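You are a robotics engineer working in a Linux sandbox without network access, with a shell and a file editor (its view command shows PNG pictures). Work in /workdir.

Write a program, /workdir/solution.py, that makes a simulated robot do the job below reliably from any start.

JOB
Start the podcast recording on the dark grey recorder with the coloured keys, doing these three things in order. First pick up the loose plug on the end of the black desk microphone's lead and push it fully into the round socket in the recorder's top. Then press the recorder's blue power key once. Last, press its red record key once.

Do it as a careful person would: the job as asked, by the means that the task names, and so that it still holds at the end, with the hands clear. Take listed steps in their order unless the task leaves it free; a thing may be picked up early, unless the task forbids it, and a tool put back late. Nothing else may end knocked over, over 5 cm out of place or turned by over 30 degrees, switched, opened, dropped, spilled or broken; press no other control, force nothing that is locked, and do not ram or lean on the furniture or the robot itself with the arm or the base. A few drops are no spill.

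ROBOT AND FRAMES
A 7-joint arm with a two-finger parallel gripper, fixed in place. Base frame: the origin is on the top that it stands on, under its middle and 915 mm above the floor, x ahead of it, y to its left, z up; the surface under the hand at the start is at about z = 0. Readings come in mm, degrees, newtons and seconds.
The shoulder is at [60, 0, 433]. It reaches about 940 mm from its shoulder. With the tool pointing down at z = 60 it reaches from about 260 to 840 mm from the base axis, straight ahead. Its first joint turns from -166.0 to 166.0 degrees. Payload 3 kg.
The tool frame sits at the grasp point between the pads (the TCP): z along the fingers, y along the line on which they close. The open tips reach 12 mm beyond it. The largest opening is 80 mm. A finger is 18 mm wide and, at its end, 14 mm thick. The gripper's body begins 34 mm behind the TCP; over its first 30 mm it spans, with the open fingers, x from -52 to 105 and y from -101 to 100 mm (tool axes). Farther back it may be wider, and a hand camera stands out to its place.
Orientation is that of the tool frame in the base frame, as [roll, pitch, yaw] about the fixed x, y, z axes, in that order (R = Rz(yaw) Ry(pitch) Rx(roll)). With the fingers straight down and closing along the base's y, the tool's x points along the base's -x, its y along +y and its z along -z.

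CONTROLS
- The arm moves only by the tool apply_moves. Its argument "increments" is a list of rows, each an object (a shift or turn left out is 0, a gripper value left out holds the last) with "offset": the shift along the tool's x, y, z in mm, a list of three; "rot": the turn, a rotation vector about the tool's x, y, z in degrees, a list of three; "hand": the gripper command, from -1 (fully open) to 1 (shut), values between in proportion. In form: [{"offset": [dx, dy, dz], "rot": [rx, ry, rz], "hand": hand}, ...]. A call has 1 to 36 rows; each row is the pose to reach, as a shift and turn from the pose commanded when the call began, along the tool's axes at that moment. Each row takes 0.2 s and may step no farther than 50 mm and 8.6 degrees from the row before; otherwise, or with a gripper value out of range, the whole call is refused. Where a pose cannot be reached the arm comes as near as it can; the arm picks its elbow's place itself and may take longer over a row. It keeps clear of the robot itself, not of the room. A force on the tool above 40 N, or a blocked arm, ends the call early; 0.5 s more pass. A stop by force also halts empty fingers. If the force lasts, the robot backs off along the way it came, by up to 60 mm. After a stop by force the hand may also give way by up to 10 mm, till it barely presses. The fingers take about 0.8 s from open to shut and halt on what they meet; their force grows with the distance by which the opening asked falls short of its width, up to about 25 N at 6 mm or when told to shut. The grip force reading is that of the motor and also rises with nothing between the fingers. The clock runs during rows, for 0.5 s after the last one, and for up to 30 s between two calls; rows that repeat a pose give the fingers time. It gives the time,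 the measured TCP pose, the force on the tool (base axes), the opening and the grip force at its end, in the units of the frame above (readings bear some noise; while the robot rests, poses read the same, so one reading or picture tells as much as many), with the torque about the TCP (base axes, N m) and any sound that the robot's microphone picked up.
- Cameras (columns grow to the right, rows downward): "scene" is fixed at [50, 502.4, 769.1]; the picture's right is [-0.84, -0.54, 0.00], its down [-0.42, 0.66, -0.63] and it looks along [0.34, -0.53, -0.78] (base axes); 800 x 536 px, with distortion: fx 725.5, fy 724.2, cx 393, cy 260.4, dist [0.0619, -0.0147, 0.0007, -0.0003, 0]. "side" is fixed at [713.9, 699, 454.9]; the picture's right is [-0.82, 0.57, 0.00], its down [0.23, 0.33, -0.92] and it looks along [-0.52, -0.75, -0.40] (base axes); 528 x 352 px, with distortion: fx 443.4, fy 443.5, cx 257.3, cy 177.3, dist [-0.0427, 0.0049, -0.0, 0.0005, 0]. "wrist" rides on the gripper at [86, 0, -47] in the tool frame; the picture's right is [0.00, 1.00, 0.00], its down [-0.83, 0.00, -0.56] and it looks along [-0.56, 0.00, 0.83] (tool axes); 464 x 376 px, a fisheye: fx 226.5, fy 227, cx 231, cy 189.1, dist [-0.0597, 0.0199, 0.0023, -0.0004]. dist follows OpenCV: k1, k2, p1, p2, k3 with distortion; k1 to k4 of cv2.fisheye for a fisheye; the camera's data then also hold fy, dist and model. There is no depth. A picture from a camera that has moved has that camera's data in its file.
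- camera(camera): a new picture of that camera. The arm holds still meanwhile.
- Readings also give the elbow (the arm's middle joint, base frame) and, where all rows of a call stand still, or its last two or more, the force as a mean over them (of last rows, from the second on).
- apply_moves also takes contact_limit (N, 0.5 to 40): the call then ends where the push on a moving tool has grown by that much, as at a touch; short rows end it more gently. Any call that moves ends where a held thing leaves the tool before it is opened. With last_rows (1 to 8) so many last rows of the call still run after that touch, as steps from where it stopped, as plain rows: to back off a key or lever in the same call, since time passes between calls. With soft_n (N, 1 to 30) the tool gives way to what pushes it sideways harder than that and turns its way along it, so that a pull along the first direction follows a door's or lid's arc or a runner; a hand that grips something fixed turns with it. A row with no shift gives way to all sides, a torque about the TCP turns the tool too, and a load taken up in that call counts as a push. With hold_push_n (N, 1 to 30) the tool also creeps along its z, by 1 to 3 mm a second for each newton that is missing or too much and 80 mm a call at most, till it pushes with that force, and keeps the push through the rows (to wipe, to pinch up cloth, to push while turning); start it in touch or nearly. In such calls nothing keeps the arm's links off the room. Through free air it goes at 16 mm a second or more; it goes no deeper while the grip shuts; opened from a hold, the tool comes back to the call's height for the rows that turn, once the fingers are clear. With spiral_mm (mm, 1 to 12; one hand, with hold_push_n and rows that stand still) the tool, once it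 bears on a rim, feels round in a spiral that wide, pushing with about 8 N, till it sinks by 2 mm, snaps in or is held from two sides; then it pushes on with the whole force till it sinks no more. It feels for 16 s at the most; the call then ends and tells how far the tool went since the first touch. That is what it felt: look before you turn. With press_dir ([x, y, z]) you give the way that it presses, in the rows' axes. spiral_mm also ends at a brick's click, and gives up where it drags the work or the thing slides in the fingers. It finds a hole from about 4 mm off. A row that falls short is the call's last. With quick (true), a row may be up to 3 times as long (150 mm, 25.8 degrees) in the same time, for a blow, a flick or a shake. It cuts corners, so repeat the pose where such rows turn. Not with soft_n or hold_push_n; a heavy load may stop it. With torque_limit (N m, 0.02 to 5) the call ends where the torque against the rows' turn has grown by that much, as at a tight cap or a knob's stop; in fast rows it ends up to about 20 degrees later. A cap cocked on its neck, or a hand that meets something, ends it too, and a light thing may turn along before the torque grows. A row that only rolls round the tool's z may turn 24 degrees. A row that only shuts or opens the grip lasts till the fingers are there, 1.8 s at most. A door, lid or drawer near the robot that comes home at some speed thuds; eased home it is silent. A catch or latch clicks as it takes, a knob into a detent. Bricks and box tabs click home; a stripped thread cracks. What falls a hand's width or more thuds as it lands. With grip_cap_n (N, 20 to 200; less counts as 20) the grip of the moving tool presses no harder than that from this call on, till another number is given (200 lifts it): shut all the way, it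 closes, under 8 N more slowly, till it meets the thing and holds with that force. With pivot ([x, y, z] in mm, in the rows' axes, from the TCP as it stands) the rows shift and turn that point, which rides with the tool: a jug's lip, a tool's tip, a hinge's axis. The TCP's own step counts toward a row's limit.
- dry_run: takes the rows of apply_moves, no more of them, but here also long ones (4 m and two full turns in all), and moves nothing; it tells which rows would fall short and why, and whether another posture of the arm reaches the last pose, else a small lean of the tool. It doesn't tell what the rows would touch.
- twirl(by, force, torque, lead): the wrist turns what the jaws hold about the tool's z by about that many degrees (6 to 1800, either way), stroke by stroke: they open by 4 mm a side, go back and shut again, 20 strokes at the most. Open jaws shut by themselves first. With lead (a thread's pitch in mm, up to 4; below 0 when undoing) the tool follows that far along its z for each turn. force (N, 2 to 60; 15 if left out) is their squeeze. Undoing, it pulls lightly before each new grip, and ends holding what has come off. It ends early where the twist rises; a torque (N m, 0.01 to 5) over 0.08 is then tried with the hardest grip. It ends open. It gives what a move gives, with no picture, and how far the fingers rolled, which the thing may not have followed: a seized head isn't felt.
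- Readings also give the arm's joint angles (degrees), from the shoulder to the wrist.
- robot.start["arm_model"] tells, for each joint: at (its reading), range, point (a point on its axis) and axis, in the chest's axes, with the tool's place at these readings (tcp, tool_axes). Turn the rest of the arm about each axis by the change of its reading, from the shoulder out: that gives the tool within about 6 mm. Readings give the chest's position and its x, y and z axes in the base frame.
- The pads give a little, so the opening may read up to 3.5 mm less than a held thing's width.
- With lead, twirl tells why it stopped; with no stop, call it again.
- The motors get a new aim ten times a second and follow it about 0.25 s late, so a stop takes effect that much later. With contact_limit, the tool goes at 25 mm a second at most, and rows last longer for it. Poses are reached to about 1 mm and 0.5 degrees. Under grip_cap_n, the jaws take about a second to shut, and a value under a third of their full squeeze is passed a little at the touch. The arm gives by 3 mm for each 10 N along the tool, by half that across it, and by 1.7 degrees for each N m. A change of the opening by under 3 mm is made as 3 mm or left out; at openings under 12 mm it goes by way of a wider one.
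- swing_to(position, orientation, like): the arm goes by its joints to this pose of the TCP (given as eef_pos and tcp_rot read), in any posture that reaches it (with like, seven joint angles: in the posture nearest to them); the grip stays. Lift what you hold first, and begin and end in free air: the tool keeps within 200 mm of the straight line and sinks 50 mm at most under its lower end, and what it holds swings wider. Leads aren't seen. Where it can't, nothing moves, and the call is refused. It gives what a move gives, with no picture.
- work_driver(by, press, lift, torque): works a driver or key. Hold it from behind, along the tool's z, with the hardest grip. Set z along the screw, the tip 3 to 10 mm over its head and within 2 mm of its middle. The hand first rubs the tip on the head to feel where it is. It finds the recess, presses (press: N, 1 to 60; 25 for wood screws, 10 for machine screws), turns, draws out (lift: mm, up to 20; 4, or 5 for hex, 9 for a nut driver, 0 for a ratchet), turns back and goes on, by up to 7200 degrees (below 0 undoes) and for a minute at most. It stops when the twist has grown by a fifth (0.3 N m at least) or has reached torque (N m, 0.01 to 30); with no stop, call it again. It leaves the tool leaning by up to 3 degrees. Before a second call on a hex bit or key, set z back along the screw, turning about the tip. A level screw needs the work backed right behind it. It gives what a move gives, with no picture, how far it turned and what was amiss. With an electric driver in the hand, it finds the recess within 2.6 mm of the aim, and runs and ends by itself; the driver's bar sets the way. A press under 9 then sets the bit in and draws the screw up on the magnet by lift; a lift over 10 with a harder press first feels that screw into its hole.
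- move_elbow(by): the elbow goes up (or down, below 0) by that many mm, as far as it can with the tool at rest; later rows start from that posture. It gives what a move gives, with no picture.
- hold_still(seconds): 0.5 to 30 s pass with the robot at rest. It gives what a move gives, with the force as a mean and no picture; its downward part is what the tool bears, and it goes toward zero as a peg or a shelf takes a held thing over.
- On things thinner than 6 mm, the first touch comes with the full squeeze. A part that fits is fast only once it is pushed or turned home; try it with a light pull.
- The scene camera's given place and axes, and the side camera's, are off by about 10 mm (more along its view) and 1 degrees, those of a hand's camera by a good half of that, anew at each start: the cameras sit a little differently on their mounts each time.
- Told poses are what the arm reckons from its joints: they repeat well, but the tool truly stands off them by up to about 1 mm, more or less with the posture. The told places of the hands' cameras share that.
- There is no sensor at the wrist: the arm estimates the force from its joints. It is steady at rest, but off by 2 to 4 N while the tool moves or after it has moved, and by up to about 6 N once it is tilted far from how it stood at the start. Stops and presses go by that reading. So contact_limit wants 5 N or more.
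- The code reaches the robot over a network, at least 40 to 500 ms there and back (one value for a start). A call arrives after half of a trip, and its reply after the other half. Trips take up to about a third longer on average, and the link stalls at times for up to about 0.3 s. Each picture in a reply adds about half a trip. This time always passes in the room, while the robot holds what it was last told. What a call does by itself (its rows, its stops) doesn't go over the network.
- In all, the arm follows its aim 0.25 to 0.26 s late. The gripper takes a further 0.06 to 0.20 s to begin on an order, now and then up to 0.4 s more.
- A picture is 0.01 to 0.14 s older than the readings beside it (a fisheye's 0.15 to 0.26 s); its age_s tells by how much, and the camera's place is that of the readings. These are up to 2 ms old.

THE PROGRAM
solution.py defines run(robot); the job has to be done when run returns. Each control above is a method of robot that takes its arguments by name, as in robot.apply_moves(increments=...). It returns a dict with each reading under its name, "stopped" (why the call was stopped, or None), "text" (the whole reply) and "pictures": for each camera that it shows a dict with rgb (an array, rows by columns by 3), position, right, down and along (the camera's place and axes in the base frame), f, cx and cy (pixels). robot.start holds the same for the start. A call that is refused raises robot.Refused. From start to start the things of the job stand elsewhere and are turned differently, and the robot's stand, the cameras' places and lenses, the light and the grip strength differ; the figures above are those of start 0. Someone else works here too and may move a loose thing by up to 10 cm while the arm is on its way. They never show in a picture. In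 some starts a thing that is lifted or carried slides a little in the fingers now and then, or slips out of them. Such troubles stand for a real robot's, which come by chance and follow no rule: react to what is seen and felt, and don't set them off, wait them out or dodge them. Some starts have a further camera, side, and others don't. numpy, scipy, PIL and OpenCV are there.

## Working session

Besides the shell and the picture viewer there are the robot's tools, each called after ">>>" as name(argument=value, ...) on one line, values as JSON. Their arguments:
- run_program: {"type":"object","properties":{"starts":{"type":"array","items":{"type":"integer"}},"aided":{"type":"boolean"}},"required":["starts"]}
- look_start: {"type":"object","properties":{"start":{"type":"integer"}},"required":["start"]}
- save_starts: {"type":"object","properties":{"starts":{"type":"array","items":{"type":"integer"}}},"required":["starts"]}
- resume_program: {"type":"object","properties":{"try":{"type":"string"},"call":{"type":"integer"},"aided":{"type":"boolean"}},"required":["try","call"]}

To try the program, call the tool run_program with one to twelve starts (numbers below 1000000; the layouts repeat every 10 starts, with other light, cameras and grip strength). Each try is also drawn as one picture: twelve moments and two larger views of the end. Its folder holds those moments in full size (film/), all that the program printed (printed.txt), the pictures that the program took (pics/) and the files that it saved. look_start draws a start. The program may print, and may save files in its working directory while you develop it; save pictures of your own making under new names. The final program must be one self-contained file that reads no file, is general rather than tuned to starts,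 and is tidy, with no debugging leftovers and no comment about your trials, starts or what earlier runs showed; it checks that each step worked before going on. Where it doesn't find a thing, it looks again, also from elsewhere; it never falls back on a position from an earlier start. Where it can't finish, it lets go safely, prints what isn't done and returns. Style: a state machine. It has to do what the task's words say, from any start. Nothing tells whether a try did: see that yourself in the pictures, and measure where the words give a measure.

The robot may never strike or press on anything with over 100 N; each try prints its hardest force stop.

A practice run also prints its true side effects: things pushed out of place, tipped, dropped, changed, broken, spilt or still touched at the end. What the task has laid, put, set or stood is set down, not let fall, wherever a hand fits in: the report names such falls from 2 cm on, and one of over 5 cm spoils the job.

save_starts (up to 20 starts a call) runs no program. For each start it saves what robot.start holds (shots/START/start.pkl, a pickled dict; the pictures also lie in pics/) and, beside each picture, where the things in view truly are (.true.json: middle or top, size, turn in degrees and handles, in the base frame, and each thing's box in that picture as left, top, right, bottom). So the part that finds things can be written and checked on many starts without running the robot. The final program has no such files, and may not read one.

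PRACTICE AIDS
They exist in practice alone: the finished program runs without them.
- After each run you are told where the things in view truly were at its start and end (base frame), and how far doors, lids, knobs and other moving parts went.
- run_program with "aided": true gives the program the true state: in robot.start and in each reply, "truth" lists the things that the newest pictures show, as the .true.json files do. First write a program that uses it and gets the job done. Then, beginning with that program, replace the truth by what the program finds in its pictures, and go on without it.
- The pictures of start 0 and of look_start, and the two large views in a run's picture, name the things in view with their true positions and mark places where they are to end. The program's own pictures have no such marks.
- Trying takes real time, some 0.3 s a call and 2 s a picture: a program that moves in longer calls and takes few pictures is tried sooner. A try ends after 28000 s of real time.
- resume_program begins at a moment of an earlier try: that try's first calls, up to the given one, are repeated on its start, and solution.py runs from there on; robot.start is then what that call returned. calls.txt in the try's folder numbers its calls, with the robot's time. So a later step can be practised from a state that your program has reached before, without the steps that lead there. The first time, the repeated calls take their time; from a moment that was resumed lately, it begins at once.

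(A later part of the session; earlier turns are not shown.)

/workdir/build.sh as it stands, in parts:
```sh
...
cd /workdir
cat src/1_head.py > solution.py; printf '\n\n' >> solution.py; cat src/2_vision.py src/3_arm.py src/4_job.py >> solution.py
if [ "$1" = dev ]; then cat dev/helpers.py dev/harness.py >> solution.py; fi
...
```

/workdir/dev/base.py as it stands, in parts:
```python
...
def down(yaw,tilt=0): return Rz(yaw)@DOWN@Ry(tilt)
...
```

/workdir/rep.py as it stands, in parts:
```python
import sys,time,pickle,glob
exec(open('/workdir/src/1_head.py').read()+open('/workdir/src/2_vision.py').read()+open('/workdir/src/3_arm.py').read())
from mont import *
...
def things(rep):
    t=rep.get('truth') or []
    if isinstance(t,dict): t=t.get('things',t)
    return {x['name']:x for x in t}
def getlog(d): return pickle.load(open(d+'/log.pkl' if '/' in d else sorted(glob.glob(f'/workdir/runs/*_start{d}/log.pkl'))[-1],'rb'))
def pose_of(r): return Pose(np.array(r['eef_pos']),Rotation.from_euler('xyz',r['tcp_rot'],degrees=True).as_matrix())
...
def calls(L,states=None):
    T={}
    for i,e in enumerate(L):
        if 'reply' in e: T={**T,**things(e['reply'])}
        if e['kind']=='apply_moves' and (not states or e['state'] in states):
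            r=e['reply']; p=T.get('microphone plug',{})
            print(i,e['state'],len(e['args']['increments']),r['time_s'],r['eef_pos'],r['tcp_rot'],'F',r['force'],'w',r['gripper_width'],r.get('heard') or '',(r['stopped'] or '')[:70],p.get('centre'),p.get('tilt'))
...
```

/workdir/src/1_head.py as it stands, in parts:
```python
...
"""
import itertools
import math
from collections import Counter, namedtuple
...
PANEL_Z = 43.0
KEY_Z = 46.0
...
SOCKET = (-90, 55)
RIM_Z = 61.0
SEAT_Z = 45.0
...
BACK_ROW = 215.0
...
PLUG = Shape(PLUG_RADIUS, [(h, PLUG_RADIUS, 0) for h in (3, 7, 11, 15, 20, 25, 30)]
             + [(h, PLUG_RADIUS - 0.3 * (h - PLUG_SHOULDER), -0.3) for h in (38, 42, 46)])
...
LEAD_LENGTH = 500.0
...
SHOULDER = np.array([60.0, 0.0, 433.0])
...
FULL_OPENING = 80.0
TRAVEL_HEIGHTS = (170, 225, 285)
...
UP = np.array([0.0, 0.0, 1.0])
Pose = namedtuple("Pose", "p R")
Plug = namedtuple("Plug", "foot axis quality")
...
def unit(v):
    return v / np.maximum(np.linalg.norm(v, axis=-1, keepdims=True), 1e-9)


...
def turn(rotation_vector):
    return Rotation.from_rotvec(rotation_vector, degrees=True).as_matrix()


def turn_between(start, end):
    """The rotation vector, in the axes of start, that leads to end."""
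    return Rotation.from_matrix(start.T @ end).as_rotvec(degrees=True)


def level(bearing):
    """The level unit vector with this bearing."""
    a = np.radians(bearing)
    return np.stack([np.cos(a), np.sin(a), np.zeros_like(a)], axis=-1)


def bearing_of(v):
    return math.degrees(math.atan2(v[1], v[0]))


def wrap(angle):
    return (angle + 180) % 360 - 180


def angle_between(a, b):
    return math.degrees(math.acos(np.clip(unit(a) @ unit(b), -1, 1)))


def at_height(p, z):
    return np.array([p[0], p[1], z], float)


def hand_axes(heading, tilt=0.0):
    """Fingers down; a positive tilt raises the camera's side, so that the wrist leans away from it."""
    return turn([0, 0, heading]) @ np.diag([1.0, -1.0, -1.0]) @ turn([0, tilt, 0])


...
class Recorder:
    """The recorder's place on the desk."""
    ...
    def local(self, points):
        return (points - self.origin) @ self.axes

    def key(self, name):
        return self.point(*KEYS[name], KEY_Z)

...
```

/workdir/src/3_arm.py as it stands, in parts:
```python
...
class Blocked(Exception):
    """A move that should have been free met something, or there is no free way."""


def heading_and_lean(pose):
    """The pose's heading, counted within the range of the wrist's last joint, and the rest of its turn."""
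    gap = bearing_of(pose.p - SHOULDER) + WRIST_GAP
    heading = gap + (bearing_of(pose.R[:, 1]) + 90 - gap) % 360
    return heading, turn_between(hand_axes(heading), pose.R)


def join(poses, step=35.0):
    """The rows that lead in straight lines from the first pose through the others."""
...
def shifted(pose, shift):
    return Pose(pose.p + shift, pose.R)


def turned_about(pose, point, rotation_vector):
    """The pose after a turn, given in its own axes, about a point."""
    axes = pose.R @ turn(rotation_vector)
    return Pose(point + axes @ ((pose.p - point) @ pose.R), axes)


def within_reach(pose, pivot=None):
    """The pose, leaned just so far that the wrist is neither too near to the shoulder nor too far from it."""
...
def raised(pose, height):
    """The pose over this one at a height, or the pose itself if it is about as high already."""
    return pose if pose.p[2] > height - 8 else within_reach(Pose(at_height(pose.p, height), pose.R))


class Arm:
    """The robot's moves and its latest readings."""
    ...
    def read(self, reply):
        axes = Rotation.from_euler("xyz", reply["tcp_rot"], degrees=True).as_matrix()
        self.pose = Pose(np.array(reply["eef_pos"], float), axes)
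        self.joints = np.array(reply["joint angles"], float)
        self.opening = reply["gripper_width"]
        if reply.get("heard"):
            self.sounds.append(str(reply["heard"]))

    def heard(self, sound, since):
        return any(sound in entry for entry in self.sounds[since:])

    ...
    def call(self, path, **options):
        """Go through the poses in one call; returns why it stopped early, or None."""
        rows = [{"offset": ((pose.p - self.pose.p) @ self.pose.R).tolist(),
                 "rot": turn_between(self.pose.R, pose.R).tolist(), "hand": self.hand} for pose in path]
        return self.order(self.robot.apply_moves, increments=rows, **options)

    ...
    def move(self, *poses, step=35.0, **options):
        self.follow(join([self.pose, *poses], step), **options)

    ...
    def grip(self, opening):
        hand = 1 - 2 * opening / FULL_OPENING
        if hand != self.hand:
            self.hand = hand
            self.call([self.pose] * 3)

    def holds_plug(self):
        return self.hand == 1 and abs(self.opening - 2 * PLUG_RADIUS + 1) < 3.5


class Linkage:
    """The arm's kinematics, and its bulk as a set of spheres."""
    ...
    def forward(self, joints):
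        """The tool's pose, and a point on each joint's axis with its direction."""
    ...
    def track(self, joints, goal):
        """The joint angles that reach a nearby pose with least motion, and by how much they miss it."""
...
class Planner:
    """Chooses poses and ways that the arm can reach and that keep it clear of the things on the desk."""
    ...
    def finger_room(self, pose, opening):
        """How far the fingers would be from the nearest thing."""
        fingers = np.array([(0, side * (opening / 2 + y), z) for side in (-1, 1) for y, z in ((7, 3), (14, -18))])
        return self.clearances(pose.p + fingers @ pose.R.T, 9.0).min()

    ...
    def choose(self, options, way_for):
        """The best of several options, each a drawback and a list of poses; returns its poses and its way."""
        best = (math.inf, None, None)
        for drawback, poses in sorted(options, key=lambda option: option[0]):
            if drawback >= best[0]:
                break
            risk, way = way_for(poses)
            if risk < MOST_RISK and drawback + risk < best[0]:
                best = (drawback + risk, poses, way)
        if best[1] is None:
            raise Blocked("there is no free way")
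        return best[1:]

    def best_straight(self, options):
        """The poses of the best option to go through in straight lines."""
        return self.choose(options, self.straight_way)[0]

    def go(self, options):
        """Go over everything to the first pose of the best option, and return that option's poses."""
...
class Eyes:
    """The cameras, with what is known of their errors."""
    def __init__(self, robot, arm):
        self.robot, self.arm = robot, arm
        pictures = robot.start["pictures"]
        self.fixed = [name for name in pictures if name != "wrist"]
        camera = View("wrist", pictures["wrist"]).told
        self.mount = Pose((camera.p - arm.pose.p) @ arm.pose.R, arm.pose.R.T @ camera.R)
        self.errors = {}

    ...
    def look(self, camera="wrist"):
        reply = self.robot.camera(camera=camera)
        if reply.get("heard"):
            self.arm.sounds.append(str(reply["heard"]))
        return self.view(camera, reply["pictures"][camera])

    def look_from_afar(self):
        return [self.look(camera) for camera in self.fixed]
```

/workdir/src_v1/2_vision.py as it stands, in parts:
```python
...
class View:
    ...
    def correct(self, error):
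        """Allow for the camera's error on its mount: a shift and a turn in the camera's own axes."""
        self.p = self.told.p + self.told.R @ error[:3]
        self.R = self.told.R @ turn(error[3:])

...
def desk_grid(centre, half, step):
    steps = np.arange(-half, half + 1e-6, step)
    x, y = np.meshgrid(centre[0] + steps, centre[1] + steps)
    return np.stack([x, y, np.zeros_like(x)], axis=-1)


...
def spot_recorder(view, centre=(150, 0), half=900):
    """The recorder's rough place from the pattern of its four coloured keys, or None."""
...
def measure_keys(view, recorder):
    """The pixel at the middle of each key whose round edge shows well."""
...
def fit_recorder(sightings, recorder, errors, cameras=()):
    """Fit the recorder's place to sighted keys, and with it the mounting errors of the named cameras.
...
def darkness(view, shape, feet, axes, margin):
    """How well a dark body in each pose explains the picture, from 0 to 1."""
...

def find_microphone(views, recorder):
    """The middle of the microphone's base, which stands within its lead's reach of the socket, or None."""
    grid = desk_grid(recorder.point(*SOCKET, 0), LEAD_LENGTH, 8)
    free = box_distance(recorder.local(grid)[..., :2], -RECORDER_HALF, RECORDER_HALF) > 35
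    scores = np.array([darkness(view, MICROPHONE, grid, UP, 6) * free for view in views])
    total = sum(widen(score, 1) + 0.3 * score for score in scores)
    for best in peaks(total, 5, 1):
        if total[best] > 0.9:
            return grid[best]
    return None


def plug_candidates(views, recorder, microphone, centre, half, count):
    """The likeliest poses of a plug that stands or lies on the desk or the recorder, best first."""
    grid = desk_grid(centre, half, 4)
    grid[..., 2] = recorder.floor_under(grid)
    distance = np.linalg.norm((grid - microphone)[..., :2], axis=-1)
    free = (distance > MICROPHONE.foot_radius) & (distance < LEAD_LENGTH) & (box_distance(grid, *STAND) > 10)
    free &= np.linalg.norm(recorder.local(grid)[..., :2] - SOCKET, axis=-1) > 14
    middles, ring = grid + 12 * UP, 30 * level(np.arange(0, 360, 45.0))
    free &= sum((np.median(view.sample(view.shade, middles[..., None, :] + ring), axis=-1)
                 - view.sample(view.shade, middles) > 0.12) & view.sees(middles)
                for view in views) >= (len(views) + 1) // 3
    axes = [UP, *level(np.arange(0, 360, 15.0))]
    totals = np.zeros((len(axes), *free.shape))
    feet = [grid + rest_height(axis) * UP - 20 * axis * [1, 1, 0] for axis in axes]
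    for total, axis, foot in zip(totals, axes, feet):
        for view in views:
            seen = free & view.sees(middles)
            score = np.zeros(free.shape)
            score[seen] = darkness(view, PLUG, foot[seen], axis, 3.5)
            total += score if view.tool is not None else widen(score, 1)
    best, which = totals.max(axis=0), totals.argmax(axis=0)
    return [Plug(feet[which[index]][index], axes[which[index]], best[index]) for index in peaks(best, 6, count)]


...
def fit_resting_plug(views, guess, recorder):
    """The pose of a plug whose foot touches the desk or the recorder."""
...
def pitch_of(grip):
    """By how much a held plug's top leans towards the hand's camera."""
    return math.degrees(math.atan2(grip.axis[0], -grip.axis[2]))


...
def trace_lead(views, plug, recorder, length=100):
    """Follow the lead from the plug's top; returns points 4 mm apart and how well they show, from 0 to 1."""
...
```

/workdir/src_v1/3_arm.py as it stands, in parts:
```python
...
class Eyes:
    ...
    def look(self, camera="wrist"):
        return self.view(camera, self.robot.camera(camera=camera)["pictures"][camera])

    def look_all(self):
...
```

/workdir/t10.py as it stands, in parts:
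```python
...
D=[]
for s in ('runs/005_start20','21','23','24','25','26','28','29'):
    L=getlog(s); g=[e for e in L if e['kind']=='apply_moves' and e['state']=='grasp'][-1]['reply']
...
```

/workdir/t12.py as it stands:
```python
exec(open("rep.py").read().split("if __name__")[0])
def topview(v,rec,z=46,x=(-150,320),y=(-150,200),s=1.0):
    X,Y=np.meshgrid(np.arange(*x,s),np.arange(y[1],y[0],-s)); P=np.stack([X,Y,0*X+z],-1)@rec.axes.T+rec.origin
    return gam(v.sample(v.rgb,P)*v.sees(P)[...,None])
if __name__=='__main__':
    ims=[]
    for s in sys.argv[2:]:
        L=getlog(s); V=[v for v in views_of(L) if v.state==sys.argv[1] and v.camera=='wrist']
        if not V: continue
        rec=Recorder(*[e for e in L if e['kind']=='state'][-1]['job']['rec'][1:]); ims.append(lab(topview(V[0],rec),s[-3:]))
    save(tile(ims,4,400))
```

```bash
cd /workdir && python3 - <<'E'
s=open('src/3_arm.py').read()
s=s.replace('''        reply = self.robot.camera(camera=camera)
        if reply.get("heard"):
            self.arm.sounds.append(str(reply["heard"]))
        return self.view(camera, reply["pictures"][camera])
''','''        return self.view(camera, self.robot.camera(camera=camera)["pictures"][camera])
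''')
s=s.replace('''    """A move that should have been free met something, or there is no free way."""
''','''    """A move that should have been free was cut short."""


class NoWay(Blocked):
    """None of the options for a move is within reach and clear of things."""
''')
s=s.replace('raise Blocked("there is no free way")','raise NoWay("there is no free way")')
open('src/3_arm.py','w').write(s)
s=open('src/2_vision.py').read()
s=s.replace('''def find_microphone(views, recorder):
    """The middle of the microphone's base, which stands within its lead's reach of the socket, or None."""
    grid = desk_grid(recorder.point(*SOCKET, 0), LEAD_LENGTH, 8)
''','''def find_microphone(views, recorder, centre, half):
    """The middle of the microphone's base within a square of the desk, or None."""
    grid = desk_grid(centre, half, 8)
''')
s=s.replace('''    free &= np.linalg.norm(recorder.local(grid)[..., :2] - SOCKET, axis=-1) > 14
''','''    local = recorder.local(grid)
    free &= (np.linalg.norm(local[..., :2] - SOCKET, axis=-1) > 14) & (local[..., 1] < BACK_ROW)
''')
s+='''

def lead_bearings(plug, lead):
    """The bearings at which the lead bends away from a standing plug: close by, and where it has come down."""
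    out = (lead - plug.foot) - np.outer((lead - plug.foot) @ plug.axis, plug.axis)
    distance = np.linalg.norm(out, axis=1)
    return [bearing_of(out[np.argmax(distance >= min(reach, distance.max()))]) for reach in (18, 60)]
'''
open('src/2_vision.py','w').write(s)
s=open('src/1_head.py').read()
s=s.replace("import itertools\n","import contextlib\nimport itertools\n")
open('src/1_head.py','w').write(s)
E
cat > src/4_job.py <<'E'


# --------------------------------------------------------------------------------------------- job

class Job:
    """A state machine: each state does one step, checks it, and returns the state that comes next."""

    STEPS = {"plug": "plug in the microphone", "power": "press the power key", "record": "press the record key"}
    MOST_VISITS = 10
    GRIP_HEIGHT = 30.5
    CARRY_RADIUS = 245.0
    # Seen from the recorder, the lead should leave the seated plug towards the back, away from the keys.
    LEAD_AT_SOCKET = 40.0

    def __init__(self, robot):
        self.arm = Arm(robot)
        self.eyes = Eyes(robot, self.arm)
        self.planner = Planner(self.arm, robot.start)
        self.views = [self.eyes.view(camera, picture) for camera, picture in robot.start["pictures"].items()]
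        self.visits = Counter()
        self.done = set()
        self.candidates = []
        self.plug = None
        self.lead = None
        self.grip = None
        self.lead_in_hand = 0.0
        self.sounds_before = 0

    @property
    def recorder(self):
        return self.planner.recorder

    @property
    def microphone(self):
        return self.planner.microphone

    def run(self):
        state = self.find_recorder
        while state is not None:
            self.visits[state] += 1
            if self.visits[state] > self.MOST_VISITS:
                state = self.give_up
            try:
                state = state()
            except Blocked as reason:
                print(f"Interrupted in {state.__name__}: {reason}")
                state = self.recover

    # Looking

    def look_at(self, point, heading, distance, tilt=0.0):
        """Take a wrist picture with a point in its middle, from about this heading."""
        options = []
        for aside, farther in itertools.product((0, 20, -20, 45, -45, 90, -90, 135, -135), (0, 60, 130)):
            axes = hand_axes(heading + aside, tilt)
            eye = point - (distance + farther) * axes @ self.eyes.mount.R[:, 2]
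            pose = within_reach(Pose(eye - axes @ self.eyes.mount.p, axes), point)
            options.append((abs(aside) / 5 + farther / 10, [pose]))
        self.planner.go(options)
        return self.eyes.look()

    def sight_keys(self, view):
        """The recorder's rough place in a view and the pixels of its keys, or None."""
        guess = spot_recorder(view, self.recorder.origin, 350) or self.recorder
        pixels = measure_keys(view, guess)
        return (guess, pixels) if len(pixels) >= 3 else None

    def track_recorder(self, view):
        """Measure the recorder's place anew; returns whether it has moved, or None if it isn't seen."""
        sighting = self.sight_keys(view)
        if sighting is None:
            return None
        recorder, _, misfit = fit_recorder([(view, sighting[1])], sighting[0], self.eyes.errors)
        if misfit > 2:
            return None
        self.moved = np.linalg.norm(recorder.point(*SOCKET, 0) - self.recorder.point(*SOCKET, 0))
        if self.moved > 3:
            self.planner.recorder = recorder
        return self.moved > 3

    def track_microphone(self, views):
        place = find_microphone(views, self.recorder, self.microphone, 128)
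        if place is not None and np.linalg.norm(place - self.microphone) > 20:
            self.planner.microphone = place

    # Handling the plug

    def foot_height(self):
        return (self.arm.pose.p + self.arm.pose.R @ self.grip.foot)[2]

    def socket_heading(self):
        return self.recorder.yaw + np.clip(self.LEAD_AT_SOCKET - self.lead_in_hand, -10, 70)

    def stand_off(self):
        """The pose from which the held plug shows against a bare part of the panel, with the keys in view."""
        heading = self.socket_heading()
        return Pose(self.recorder.point(-31, 40, 110) + 41 * level(heading), hand_axes(heading))

    def holding(self, foot, heading):
        """The hand's pose that has the held plug upright with its foot at a point."""
        axes = hand_axes(heading, pitch_of(self.grip))
        return Pose(foot - axes @ self.grip.foot, axes)

    def carry_to(self, goal):
        """Carry the plug round the microphone, high enough for the lead to clear the recorder but stay slack."""
        start, microphone = self.arm.pose, self.microphone
        first, last = bearing_of(start.p - microphone), bearing_of(goal.p - microphone)
        back = bearing_of(self.recorder.point(-10, 38, 0) - microphone)
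        h0, h1 = heading_and_lean(start)[0], heading_and_lean(goal)[0]
        options = []
        for wider, lower in itertools.product((0, 30, -30), (0, 35, 70)):
            poses = []
            for share in np.linspace(0, 1, 7):
                bearing = first + share * (wrap(last - first) - 10)
                height = np.interp(wrap(bearing - back), (-10, 20, 45, 100), (170, 235, 245, 185))
                place = microphone + (self.CARRY_RADIUS + wider) * level(bearing)
                poses.append(within_reach(Pose(at_height(place, max(height - lower, 150)),
                                               hand_axes(h0 + share * (h1 - h0)))))
            options.append((abs(wider) / 6 + lower / 7, poses + [goal]))
        self.arm.move(*self.planner.best_straight(options), step=25)

    def push_home(self, spiral):
        """Push the plug down, feeling for the hole; returns whether it has snapped in."""
        self.arm.call([self.arm.pose] * 5, hold_push_n=24, spiral_mm=spiral, press_dir=(-UP @ self.arm.pose.R).tolist())
        return self.arm.heard("snap", self.sounds_before)

    def leave_plug(self):
        """Open the fingers and draw them up and back, away from the lead."""
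        self.arm.grip(FULL_OPENING)
        start = self.arm.pose
        back = -unit(start.R[:, 0] * [1, 1, 0])
        steps = (14 * UP + 6 * back, 40 * UP + 40 * back, 100 * UP + 40 * back)
        self.arm.move(*(within_reach(shifted(start, step)) for step in steps), step=12)

    def press(self, name):
        """Press a key once with the shut fingertips."""
        tries = self.visits[getattr(self, f"press_{name}")] - 1
        spot = self.recorder.key(name) + (6 * level(self.recorder.yaw - 90 * tries) if tries > 1 else 0)
        options = []
        for heading, tilt in itertools.product((-60, -40, -20, -85, -120, -140, 0, 40), (0, 12, 22, 32)):
            axes = hand_axes(self.recorder.yaw + heading, tilt)
            touch = Pose(spot - axes @ [-9 if tilt else 0, 0, 12], axes)
            options.append((abs(heading + 55) / 10 + abs(tilt - 12) / 4,
                            [within_reach(shifted(touch, 110 * UP)), shifted(touch, 40 * UP), touch]))
        self.arm.grip(0)
        _, near, touch = self.planner.go(options)
        moved = self.track_recorder(self.eyes.look())
        if moved is None or moved:
            return self.check
        self.arm.move(near, shifted(touch, 9 * UP), step=20, tolerance=1)
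        since = len(self.arm.sounds)
        heights = (*np.arange(8.5, -5.1, -0.5), -5, 5, 15)
        self.arm.call([shifted(touch, height * UP) for height in heights], contact_limit=11 + 2 * tries, last_rows=2)
        if self.arm.heard("click", since):
            self.done.add(name)
        self.arm.move(near)
        return self.next_step() if name in self.done else self.check

    def next_step(self):
        if self.arm.heard("pop", self.sounds_before):
            return self.check
        if "power" not in self.done:
            return self.press_power
        return self.press_record if "record" not in self.done else self.finish

    # States

    def find_recorder(self):
        self.planner.recorder = next(filter(None, map(spot_recorder, self.views)), None)
        if self.recorder is None:
            sweep = (30, 30, -90, -30, 60)[self.visits[self.find_recorder] % 5 - 1]
            bearing = bearing_of(self.arm.pose.p - SHOULDER) + sweep
            lookout = Pose(at_height(SHOULDER + 400 * level(bearing), 300), hand_axes(bearing + 180))
            self.arm.move(raised(self.arm.pose, 280), lookout, contact_limit=12)
            self.views = self.eyes.look_from_afar() + [self.eyes.look()]
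            return self.find_recorder
        front = self.recorder.point(0, -110, max(self.arm.pose.p[2], 275))
        self.arm.move(within_reach(Pose(front, self.arm.pose.R)))
        return self.survey

    def survey(self):
        """Measure the recorder's place and the cameras' errors from several sides, and find the microphone."""
        views, sightings = [], []
        aside = (0, 20, -20)[(self.visits[self.survey] - 1) % 3]
        self.arm.grip(FULL_OPENING)
        for point, heading, distance, tilt in (((60, -110, 0), -90, 370, 20), ((-25, -30, KEY_Z), -140, 205, 0),
                                               ((10, 35, KEY_Z), 15, 200, 15), ((40, -110, KEY_Z), 20, 205, 0)):
            views.append(self.look_at(self.recorder.point(*point), self.recorder.yaw + heading + aside, distance, tilt))
            sighting = self.sight_keys(views[-1])
            if sighting:
                self.planner.recorder = sighting[0]
                sightings.append((views[-1], sighting[1]))
            if len(views) == 1:
                self.views = self.eyes.look_from_afar() + [view for view in self.views if view.camera != "wrist"]
                self.planner.microphone = find_microphone(self.views + views, self.recorder, self.recorder.origin, 400)
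        if not sightings:
            self.views = self.eyes.look_from_afar() + views
            return self.find_recorder
        recorder, errors, misfit = fit_recorder(sightings, self.recorder, self.eyes.errors, ["wrist"])
        if len(sightings) < 3 or misfit > 1.5:
            self.views = []
            return self.survey
        for view in self.views[::-1]:
            sighting = self.sight_keys(view)
            if sighting and np.linalg.norm(sighting[0].key("stop") - recorder.key("stop")) < 35:
                _, errors, _ = fit_recorder(sightings + [(view, sighting[1])], recorder, errors, [view.camera])
        self.planner.recorder, self.eyes.errors = recorder, errors
        self.views += views
        for view in self.views:
            view.correct(errors.get(view.camera, np.zeros(6)))
        self.planner.microphone = find_microphone(self.views, recorder, recorder.origin, 400)
        if self.microphone is None:
            self.views = []
            return self.survey
        return self.check if "plug" in self.done else self.find_plug

    def find_plug(self):
        self.arm.grip(FULL_OPENING)
        if not self.views:
            aside = 35 * (self.visits[self.find_plug] % 3 - 1)
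            for point, heading in (((-20, 0, 0), -60), ((90, -220, 0), -120)):
                self.views.append(self.look_at(self.recorder.point(*point), self.recorder.yaw + heading + aside, 350, 20))
                self.views += self.eyes.look_from_afar()
            self.track_recorder(self.views[0])
            self.track_microphone(self.views)
        self.candidates = plug_candidates(self.views, self.recorder, self.microphone, self.microphone, LEAD_LENGTH, 3)
        self.views = []
        return self.inspect_plug

    def inspect_plug(self):
        """Look closely at the likeliest place, and measure the plug and its lead if they are there."""
        if not self.candidates:
            return self.find_plug
        guess = self.candidates.pop(0)
        middle = guess.foot + 25 * guess.axis
        toward = bearing_of(self.microphone - middle)
        try:
            views = [self.look_at(middle, heading, distance, tilt) for heading, distance, tilt in
                     ((bearing_of(SHOULDER - middle), 220, 30), (toward - 50, 190, 0), (toward + 40, 190, 0))]
        except NoWay:
            return self.inspect_plug
        found = []
        for guess in plug_candidates(views, self.recorder, self.microphone, middle, 130, 2):
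            plug = fit_resting_plug(views, guess, self.recorder)
            lead, lead_score = trace_lead(views, plug, self.recorder)
            dark = np.mean([darkness(view, PLUG, plug.foot, plug.axis, 2) for view in views])
            found.append((plug.quality + 0.5 * (dark + lead_score), plug, lead, dark, lead_score))
        self.found = [(f[0], f[1].quality, f[3], f[4]) for f in found]
        score, plug, lead, _, _ = max(found, key=lambda entry: entry[0], default=(0, None, None, 0, 0))
        if score < 1.15:
            return self.inspect_plug
        if np.linalg.norm(plug.foot + 25 * plug.axis - middle) > 45:
            self.candidates.insert(0, plug)
            return self.inspect_plug
        self.plug, self.lead = plug, lead
        self.track_microphone(views + self.eyes.look_from_afar())
        return self.grasp if angle_between(plug.axis, UP) < 40 else self.give_up

    def grasp(self):
        """Take the standing plug from above, with its lead passing out between the fingers under the camera."""
        plug = self.plug
        near, far = lead_bearings(plug, self.lead)
        options = []
        for aside in range(-100, 101, 10):
            across = unit(np.cross(level(near + aside), plug.axis))
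            around = Pose(plug.foot + self.GRIP_HEIGHT * plug.axis,
                          np.c_[np.cross(across, -plug.axis), across, -plug.axis])
            in_the_way = max(abs(aside) - 15, 0) / 4 + max(25 - abs(wrap(near + aside - far)), 0) / 5
            cramped = max(3 - self.planner.finger_room(around, 30), 0)
            options.append((in_the_way + 5 * cramped + aside / 100,
                            [within_reach(shifted(around, 90 * plug.axis)), shifted(around, 17 * plug.axis), around]))
        _, over, around = self.planner.go(options)
        view = self.eyes.look()
        self.dark = darkness(view, PLUG, plug.foot, plug.axis, 2)
        self.latest = fit_resting_plug([view], plug, self.recorder)
        self.arm.grip(next((opening for opening in (60, 45) if self.planner.finger_room(over, opening) > 3), 30))
        self.arm.move(over, step=15, tolerance=1.5)
        self.arm.grip(25)
        self.arm.move(around, step=6, tolerance=0.8)
        self.arm.grip(0)
        if not self.arm.holds_plug():
            self.leave_plug()
            self.candidates = [plug]
            return self.inspect_plug
        hand = self.arm.pose
        self.grip = Plug((plug.foot - hand.p) @ hand.R, plug.axis @ hand.R, 0)
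        self.bearings = near, far, bearing_of(hand.R[:, 0])
        self.lead_in_hand = wrap(near + wrap(far - near) / 2 - bearing_of(hand.R[:, 0]))
        return self.lift

    def lift(self):
        start = self.arm.pose
        out = (start.p - self.microphone) * [1, 1, 0]
        slack = np.clip(np.linalg.norm(out) - self.CARRY_RADIUS, 0, 25) * unit(out)
        self.arm.move(within_reach(shifted(start, 50 * UP - slack)), step=12)
        self.grip = fit_held_plug(self.eyes.look(), self.grip)
        return self.carry if self.arm.holds_plug() else self.recover

    def carry(self):
        self.carry_to(self.stand_off())
        return self.aim if self.arm.holds_plug() else self.recover

    def aim(self):
        """Measure the recorder's place and how the plug sits in the fingers, just before the one goes into the other."""
        self.arm.move(self.stand_off(), step=20)
        view = self.eyes.look()
        moved = self.track_recorder(view)
        if moved is None:
            heading = self.recorder.yaw + 10
            self.arm.move(within_reach(Pose(self.recorder.point(-10, -20, 170), hand_axes(heading))), step=20)
            moved = self.track_recorder(self.eyes.look())
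        if moved:
            self.arm.move(raised(self.arm.pose, 150))
            return self.aim
        self.grip = fit_held_plug(view, self.grip)
        return self.insert

    def insert(self):
        mouth = self.recorder.point(*SOCKET, RIM_Z + 3)
        options = []
        for aside in (0, -20, 20, -45, -70):
            above = self.holding(mouth, self.socket_heading() + aside)
            options.append((abs(aside) / 5, [shifted(above, 16 * UP), above, shifted(above, (SEAT_Z - mouth[2]) * UP)]))
        higher, above, _ = self.planner.best_straight(options)
        self.arm.move(higher, step=20)
        self.eyes.look()
        self.arm.move(above, step=10, tolerance=0.6)
        self.sounds_before = len(self.arm.sounds)
        if self.push_home(5):
            return self.release
        return self.rock if self.foot_height() < RIM_Z - 4 else self.withdraw

    def rock(self):
        """The plug is in the socket's mouth but jams: rock it to and fro, pushing at each slant."""
        slant = 0
        for target in (-6, 6, -13, 13):
            mouth = self.recorder.point(*SOCKET, RIM_Z - 4)
            swings = np.linspace(0, target - slant, math.ceil(abs(target - slant) / 2) + 1)[1:]
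            self.arm.call([turned_about(self.arm.pose, mouth, [0, swing, 0]) for swing in swings])
            slant = target
            if not self.arm.holds_plug():
                return self.recover
            if self.push_home(1):
                return self.release
        return self.withdraw

    def withdraw(self):
        self.arm.move(shifted(self.arm.pose, (RIM_Z + 20 - self.foot_height()) * UP), step=8)
        return self.aim if self.arm.holds_plug() else self.recover

    def release(self):
        self.done.add("plug")
        self.sounds_before = len(self.arm.sounds)
        self.leave_plug()
        return self.check

    def check(self):
        """See that the plug sits in the socket, and where the recorder and the microphone are now."""
        aside = (0, 30, -30)[(self.visits[self.check] - 1) % 3]
        self.arm.grip(FULL_OPENING)
        view = self.look_at(self.recorder.point(-30, 20, 70), self.recorder.yaw - 70 + aside, 200)
        moved = self.track_recorder(view)
        if moved is None:
            return self.survey
        self.track_microphone([view] + self.eyes.look_from_afar())
        if self.arm.heard("pop", self.sounds_before):
            self.done.discard("plug")
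            self.views = []
            return self.find_plug
        return self.next_step()

    def press_power(self):
        return self.press("power")

    def press_record(self):
        return self.press("record")

    def recover(self):
        """Get clear after a move was cut short, and take stock."""
        if self.arm.holds_plug():
            self.arm.move(within_reach(shifted(self.arm.pose, 30 * UP)), step=10)
            return self.carry
        if self.recorder is None:
            return self.find_recorder
        self.arm.move(raised(self.arm.pose, TRAVEL_HEIGHTS[0]), step=15)
        self.views = []
        return self.survey

    def finish(self):
        self.look_at(self.recorder.point(0, -20, PANEL_Z), self.recorder.yaw - 70, 280, 10)
        print("The microphone is plugged in, and the power key and the record key have each been pressed once.")

    def give_up(self):
        with contextlib.suppress(Blocked):
            self.arm.move(raised(self.arm.pose, TRAVEL_HEIGHTS[0]), step=15)
        print("Not done: " + ", ".join(text for step, text in self.STEPS.items() if step not in self.done) + ".")


def run(robot):
    Job(robot).run()
E
echo "_HELPERS=('foot_height','socket_heading','stand_off','leave_plug','next_step')" > dev/helpers.py
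./build.sh dev
cat > t13.py <<'E'
# offline: kinematic fake robot to exercise planner on all layouts
exec(open("rep.py").read().split("if __name__")[0]); exec(open('src/4_job.py').read())
class Fake:
    class Refused(Exception): pass
    def __init__(s,st): s.start=st; s.K=Linkage(st); s.q=np.array(st['joint angles']); s.pose=pose_of(st); s.w=80; s.log=[]
    def rep(s):
        P=s.K.forward(s.q)[0]; s.pose=P
        return {'eef_pos':P.p,'tcp_rot':Rotation.from_matrix(P.R).as_euler('xyz',degrees=True),'joint angles':s.q,'gripper_width':s.w,'stopped':None}
    def apply_moves(s,increments,**k):
        P=s.pose; pr=np.zeros(3); po=np.zeros(3); assert len(increments)<=36
        for r in increments:
            assert np.linalg.norm(r['offset']-po)<50 and np.linalg.norm(turn_between(turn(pr),turn(r['rot'])))<8.6; po=np.array(r['offset']); pr=r['rot']
            s.q,m=s.K.track(s.q,Pose(P.p+P.R@r['offset'],P.R@turn(r['rot']))); s.w=max(18.4,(1-r['hand'])*40)
        return s.rep()
    def swing_to(s,position,orientation,like): s.q=np.array(like); return s.rep()
    def camera(s,camera): return {'pictures':s.start['pictures']}
for n in range(20,30):
    L=getlog('runs/005_start20' if n==20 else str(n)); R=Fake(L[0]['reply']); J=Job(R); j=[e for e in L if e['kind']=='state' and e['name']=='survey'][-1]['job']
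    J.planner.recorder=rec=Recorder(*j['rec'][1:]); J.planner.microphone=j['mic']; out=[]
    och=J.planner.choose
    def ch(options,way_for):
        t=time.process_time(); poses,way=och(options,way_for); d=[o[0] for o in options if o[1] is poses][0]-min(o[0] for o in options)
        out.append('%.0f/%.0f'%(d,way_for(poses)[0])+('(%.1fs)'%(time.process_time()-t) if time.process_time()-t>1.5 else '')); return poses,way
    J.planner.choose=ch
    try:
        J.arm.move(within_reach(Pose(rec.point(0,-110,max(J.arm.pose.p[2],275)),J.arm.pose.R)))
        for point, heading, distance, tilt in (((60, -110, 0), -90, 370, 20), ((-25, -30, KEY_Z), -140, 205, 0),((10, 35, KEY_Z), 15, 200, 15), ((40, -110, KEY_Z), 20, 205, 0)): J.look_at(rec.point(*point),rec.yaw+heading,distance,tilt)
        c=np.array(things(L[0]['reply'])['microphone plug']['centre']); tw=bearing_of(J.microphone-c); out.append('|insp')
        for h,d,t in ((bearing_of(SHOULDER - c), 220, 30), (tw - 50, 190, 0), (tw + 40, 190, 0)): J.look_at(c,h,d,t)
        J.plug=Plug(c-25*UP,UP,1); J.lead=c+np.outer(np.arange(0,100,4),level(tw)); out.append('|grasp'); J.grasp(); out.append(str(R.q.round().astype(int).tolist()))
        fit_held_plug=lambda v,g:g; J.lift(); out.append('|carry'); J.carry(); out.append(str(R.q.round().astype(int).tolist())); J.track_recorder=lambda v:False; J.track_microphone=lambda v:0; J.insert(); J.leave_plug(); out.append('|check'); J.check()
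        for k in ('power','record'): J.visits[getattr(J,'press_'+k)]=1; out.append('|'+k); J.press(k)
        J.finish()
    except Blocked as e: out.append(repr(e))
    print(n,' '.join(out))
E
python3 t13.py | grep -v "^The micro"
```

```text
20 0/0 0/1 0/0 0/0 |insp 0/0 0/0 0/0 |grasp 0/0 [50, 38, 0, 154, 0, -12, -20] |carry 0/0 [22, 26, -7, 143, 16, 11, -65] 0/0 |check 0/0 |power 2/0 |record 0/0 0/0
21 0/0 0/0 0/0 0/0 |insp 0/0 0/0 0/0 |grasp 0/0 [52, 38, 0, 159, 0, -17, -29] |carry 0/0 [17, 29, -7, 138, 14, 14, -68] 0/0 |check 0/0 |power 2/0 |record 0/0 0/0
22 0/0 0/2 0/0 0/0 |insp 0/0 0/0 0/0 |grasp 4/0 [48, 39, 0, 162, 0, -22, -8] |carry 0/0 [28, 26, -9, 145, 23, 10, -48] 0/0 |check 0/0 |power 2/0 |record 0/0 0/0
23 0/0 0/2 0/0 0/0 |insp 0/0 0/0 0/0 |grasp 0/0 [90, 55, 0, 98, 0, 27, -9] |carry 0/0 [65, 39, -3, 116, 4, 26, -50] 0/0 |check 0/0 |power 2/0 |record 0/0 0/0
24 0/0 0/0 0/0 0/0 |insp 0/0 0/0 0/0 |grasp 0/0 [45, 38, 0, 158, 0, -16, -31] |carry 0/0 [18, 29, -7, 138, 15, 14, -69] 0/0 |check 0/0 |power 2/0 |record 0/0 0/0
25 0/0 4/0 0/0 0/0 |insp 0/0 0/0 0/0 |grasp 0/0 [60, 42, 0, 134, 0, 5, -38] |carry 0/0 [27, 46, -9, 101, 11, 33, -54] 0/0 |check 0/0 |power 2/0 |record 0/0 0/0
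26 0/0 0/0 0/0 0/0 |insp 0/0 0/0 0/0 |grasp 0/0 [37, 38, 0, 154, 0, -12, -18] |carry 0/0 [5, 23, -3, 151, 13, 6, -76] 0/0 |check 0/0 |power 4/0 |record 0/0 0/0
27 0/0 0/0 0/0 0/0 |insp 0/0 0/0 0/0 |grasp 7/2 [42, 42, 0, 167, 0, -29, -100] |carry 10/0 [6, 25, -5, 146, 13, 9, -126] 0/0 |check 0/0 |power 4/0 |record 0/0 0/0
28 0/0 4/0 0/0 0/0 |insp 0/0 0/0 0/0 |grasp 0/0 [90, 41, 0, 136, 0, 3, -1] |carry 0/0 [63, 22, -4, 153, 18, 4, -69] 0/0 |check 0/0 |power 5/0 |record 0/0 0/0
29 0/0 0/0 0/0 0/0 |insp 0/0 0/0 0/0 |grasp 0/0 [13, 32, 0, 145, 0, 3, -9] |carry 0/0 [0, 23, 0, 152, 2, 5, -67] 0/0 |check 0/0 |power 4/0 |record 0/0 0/0
```

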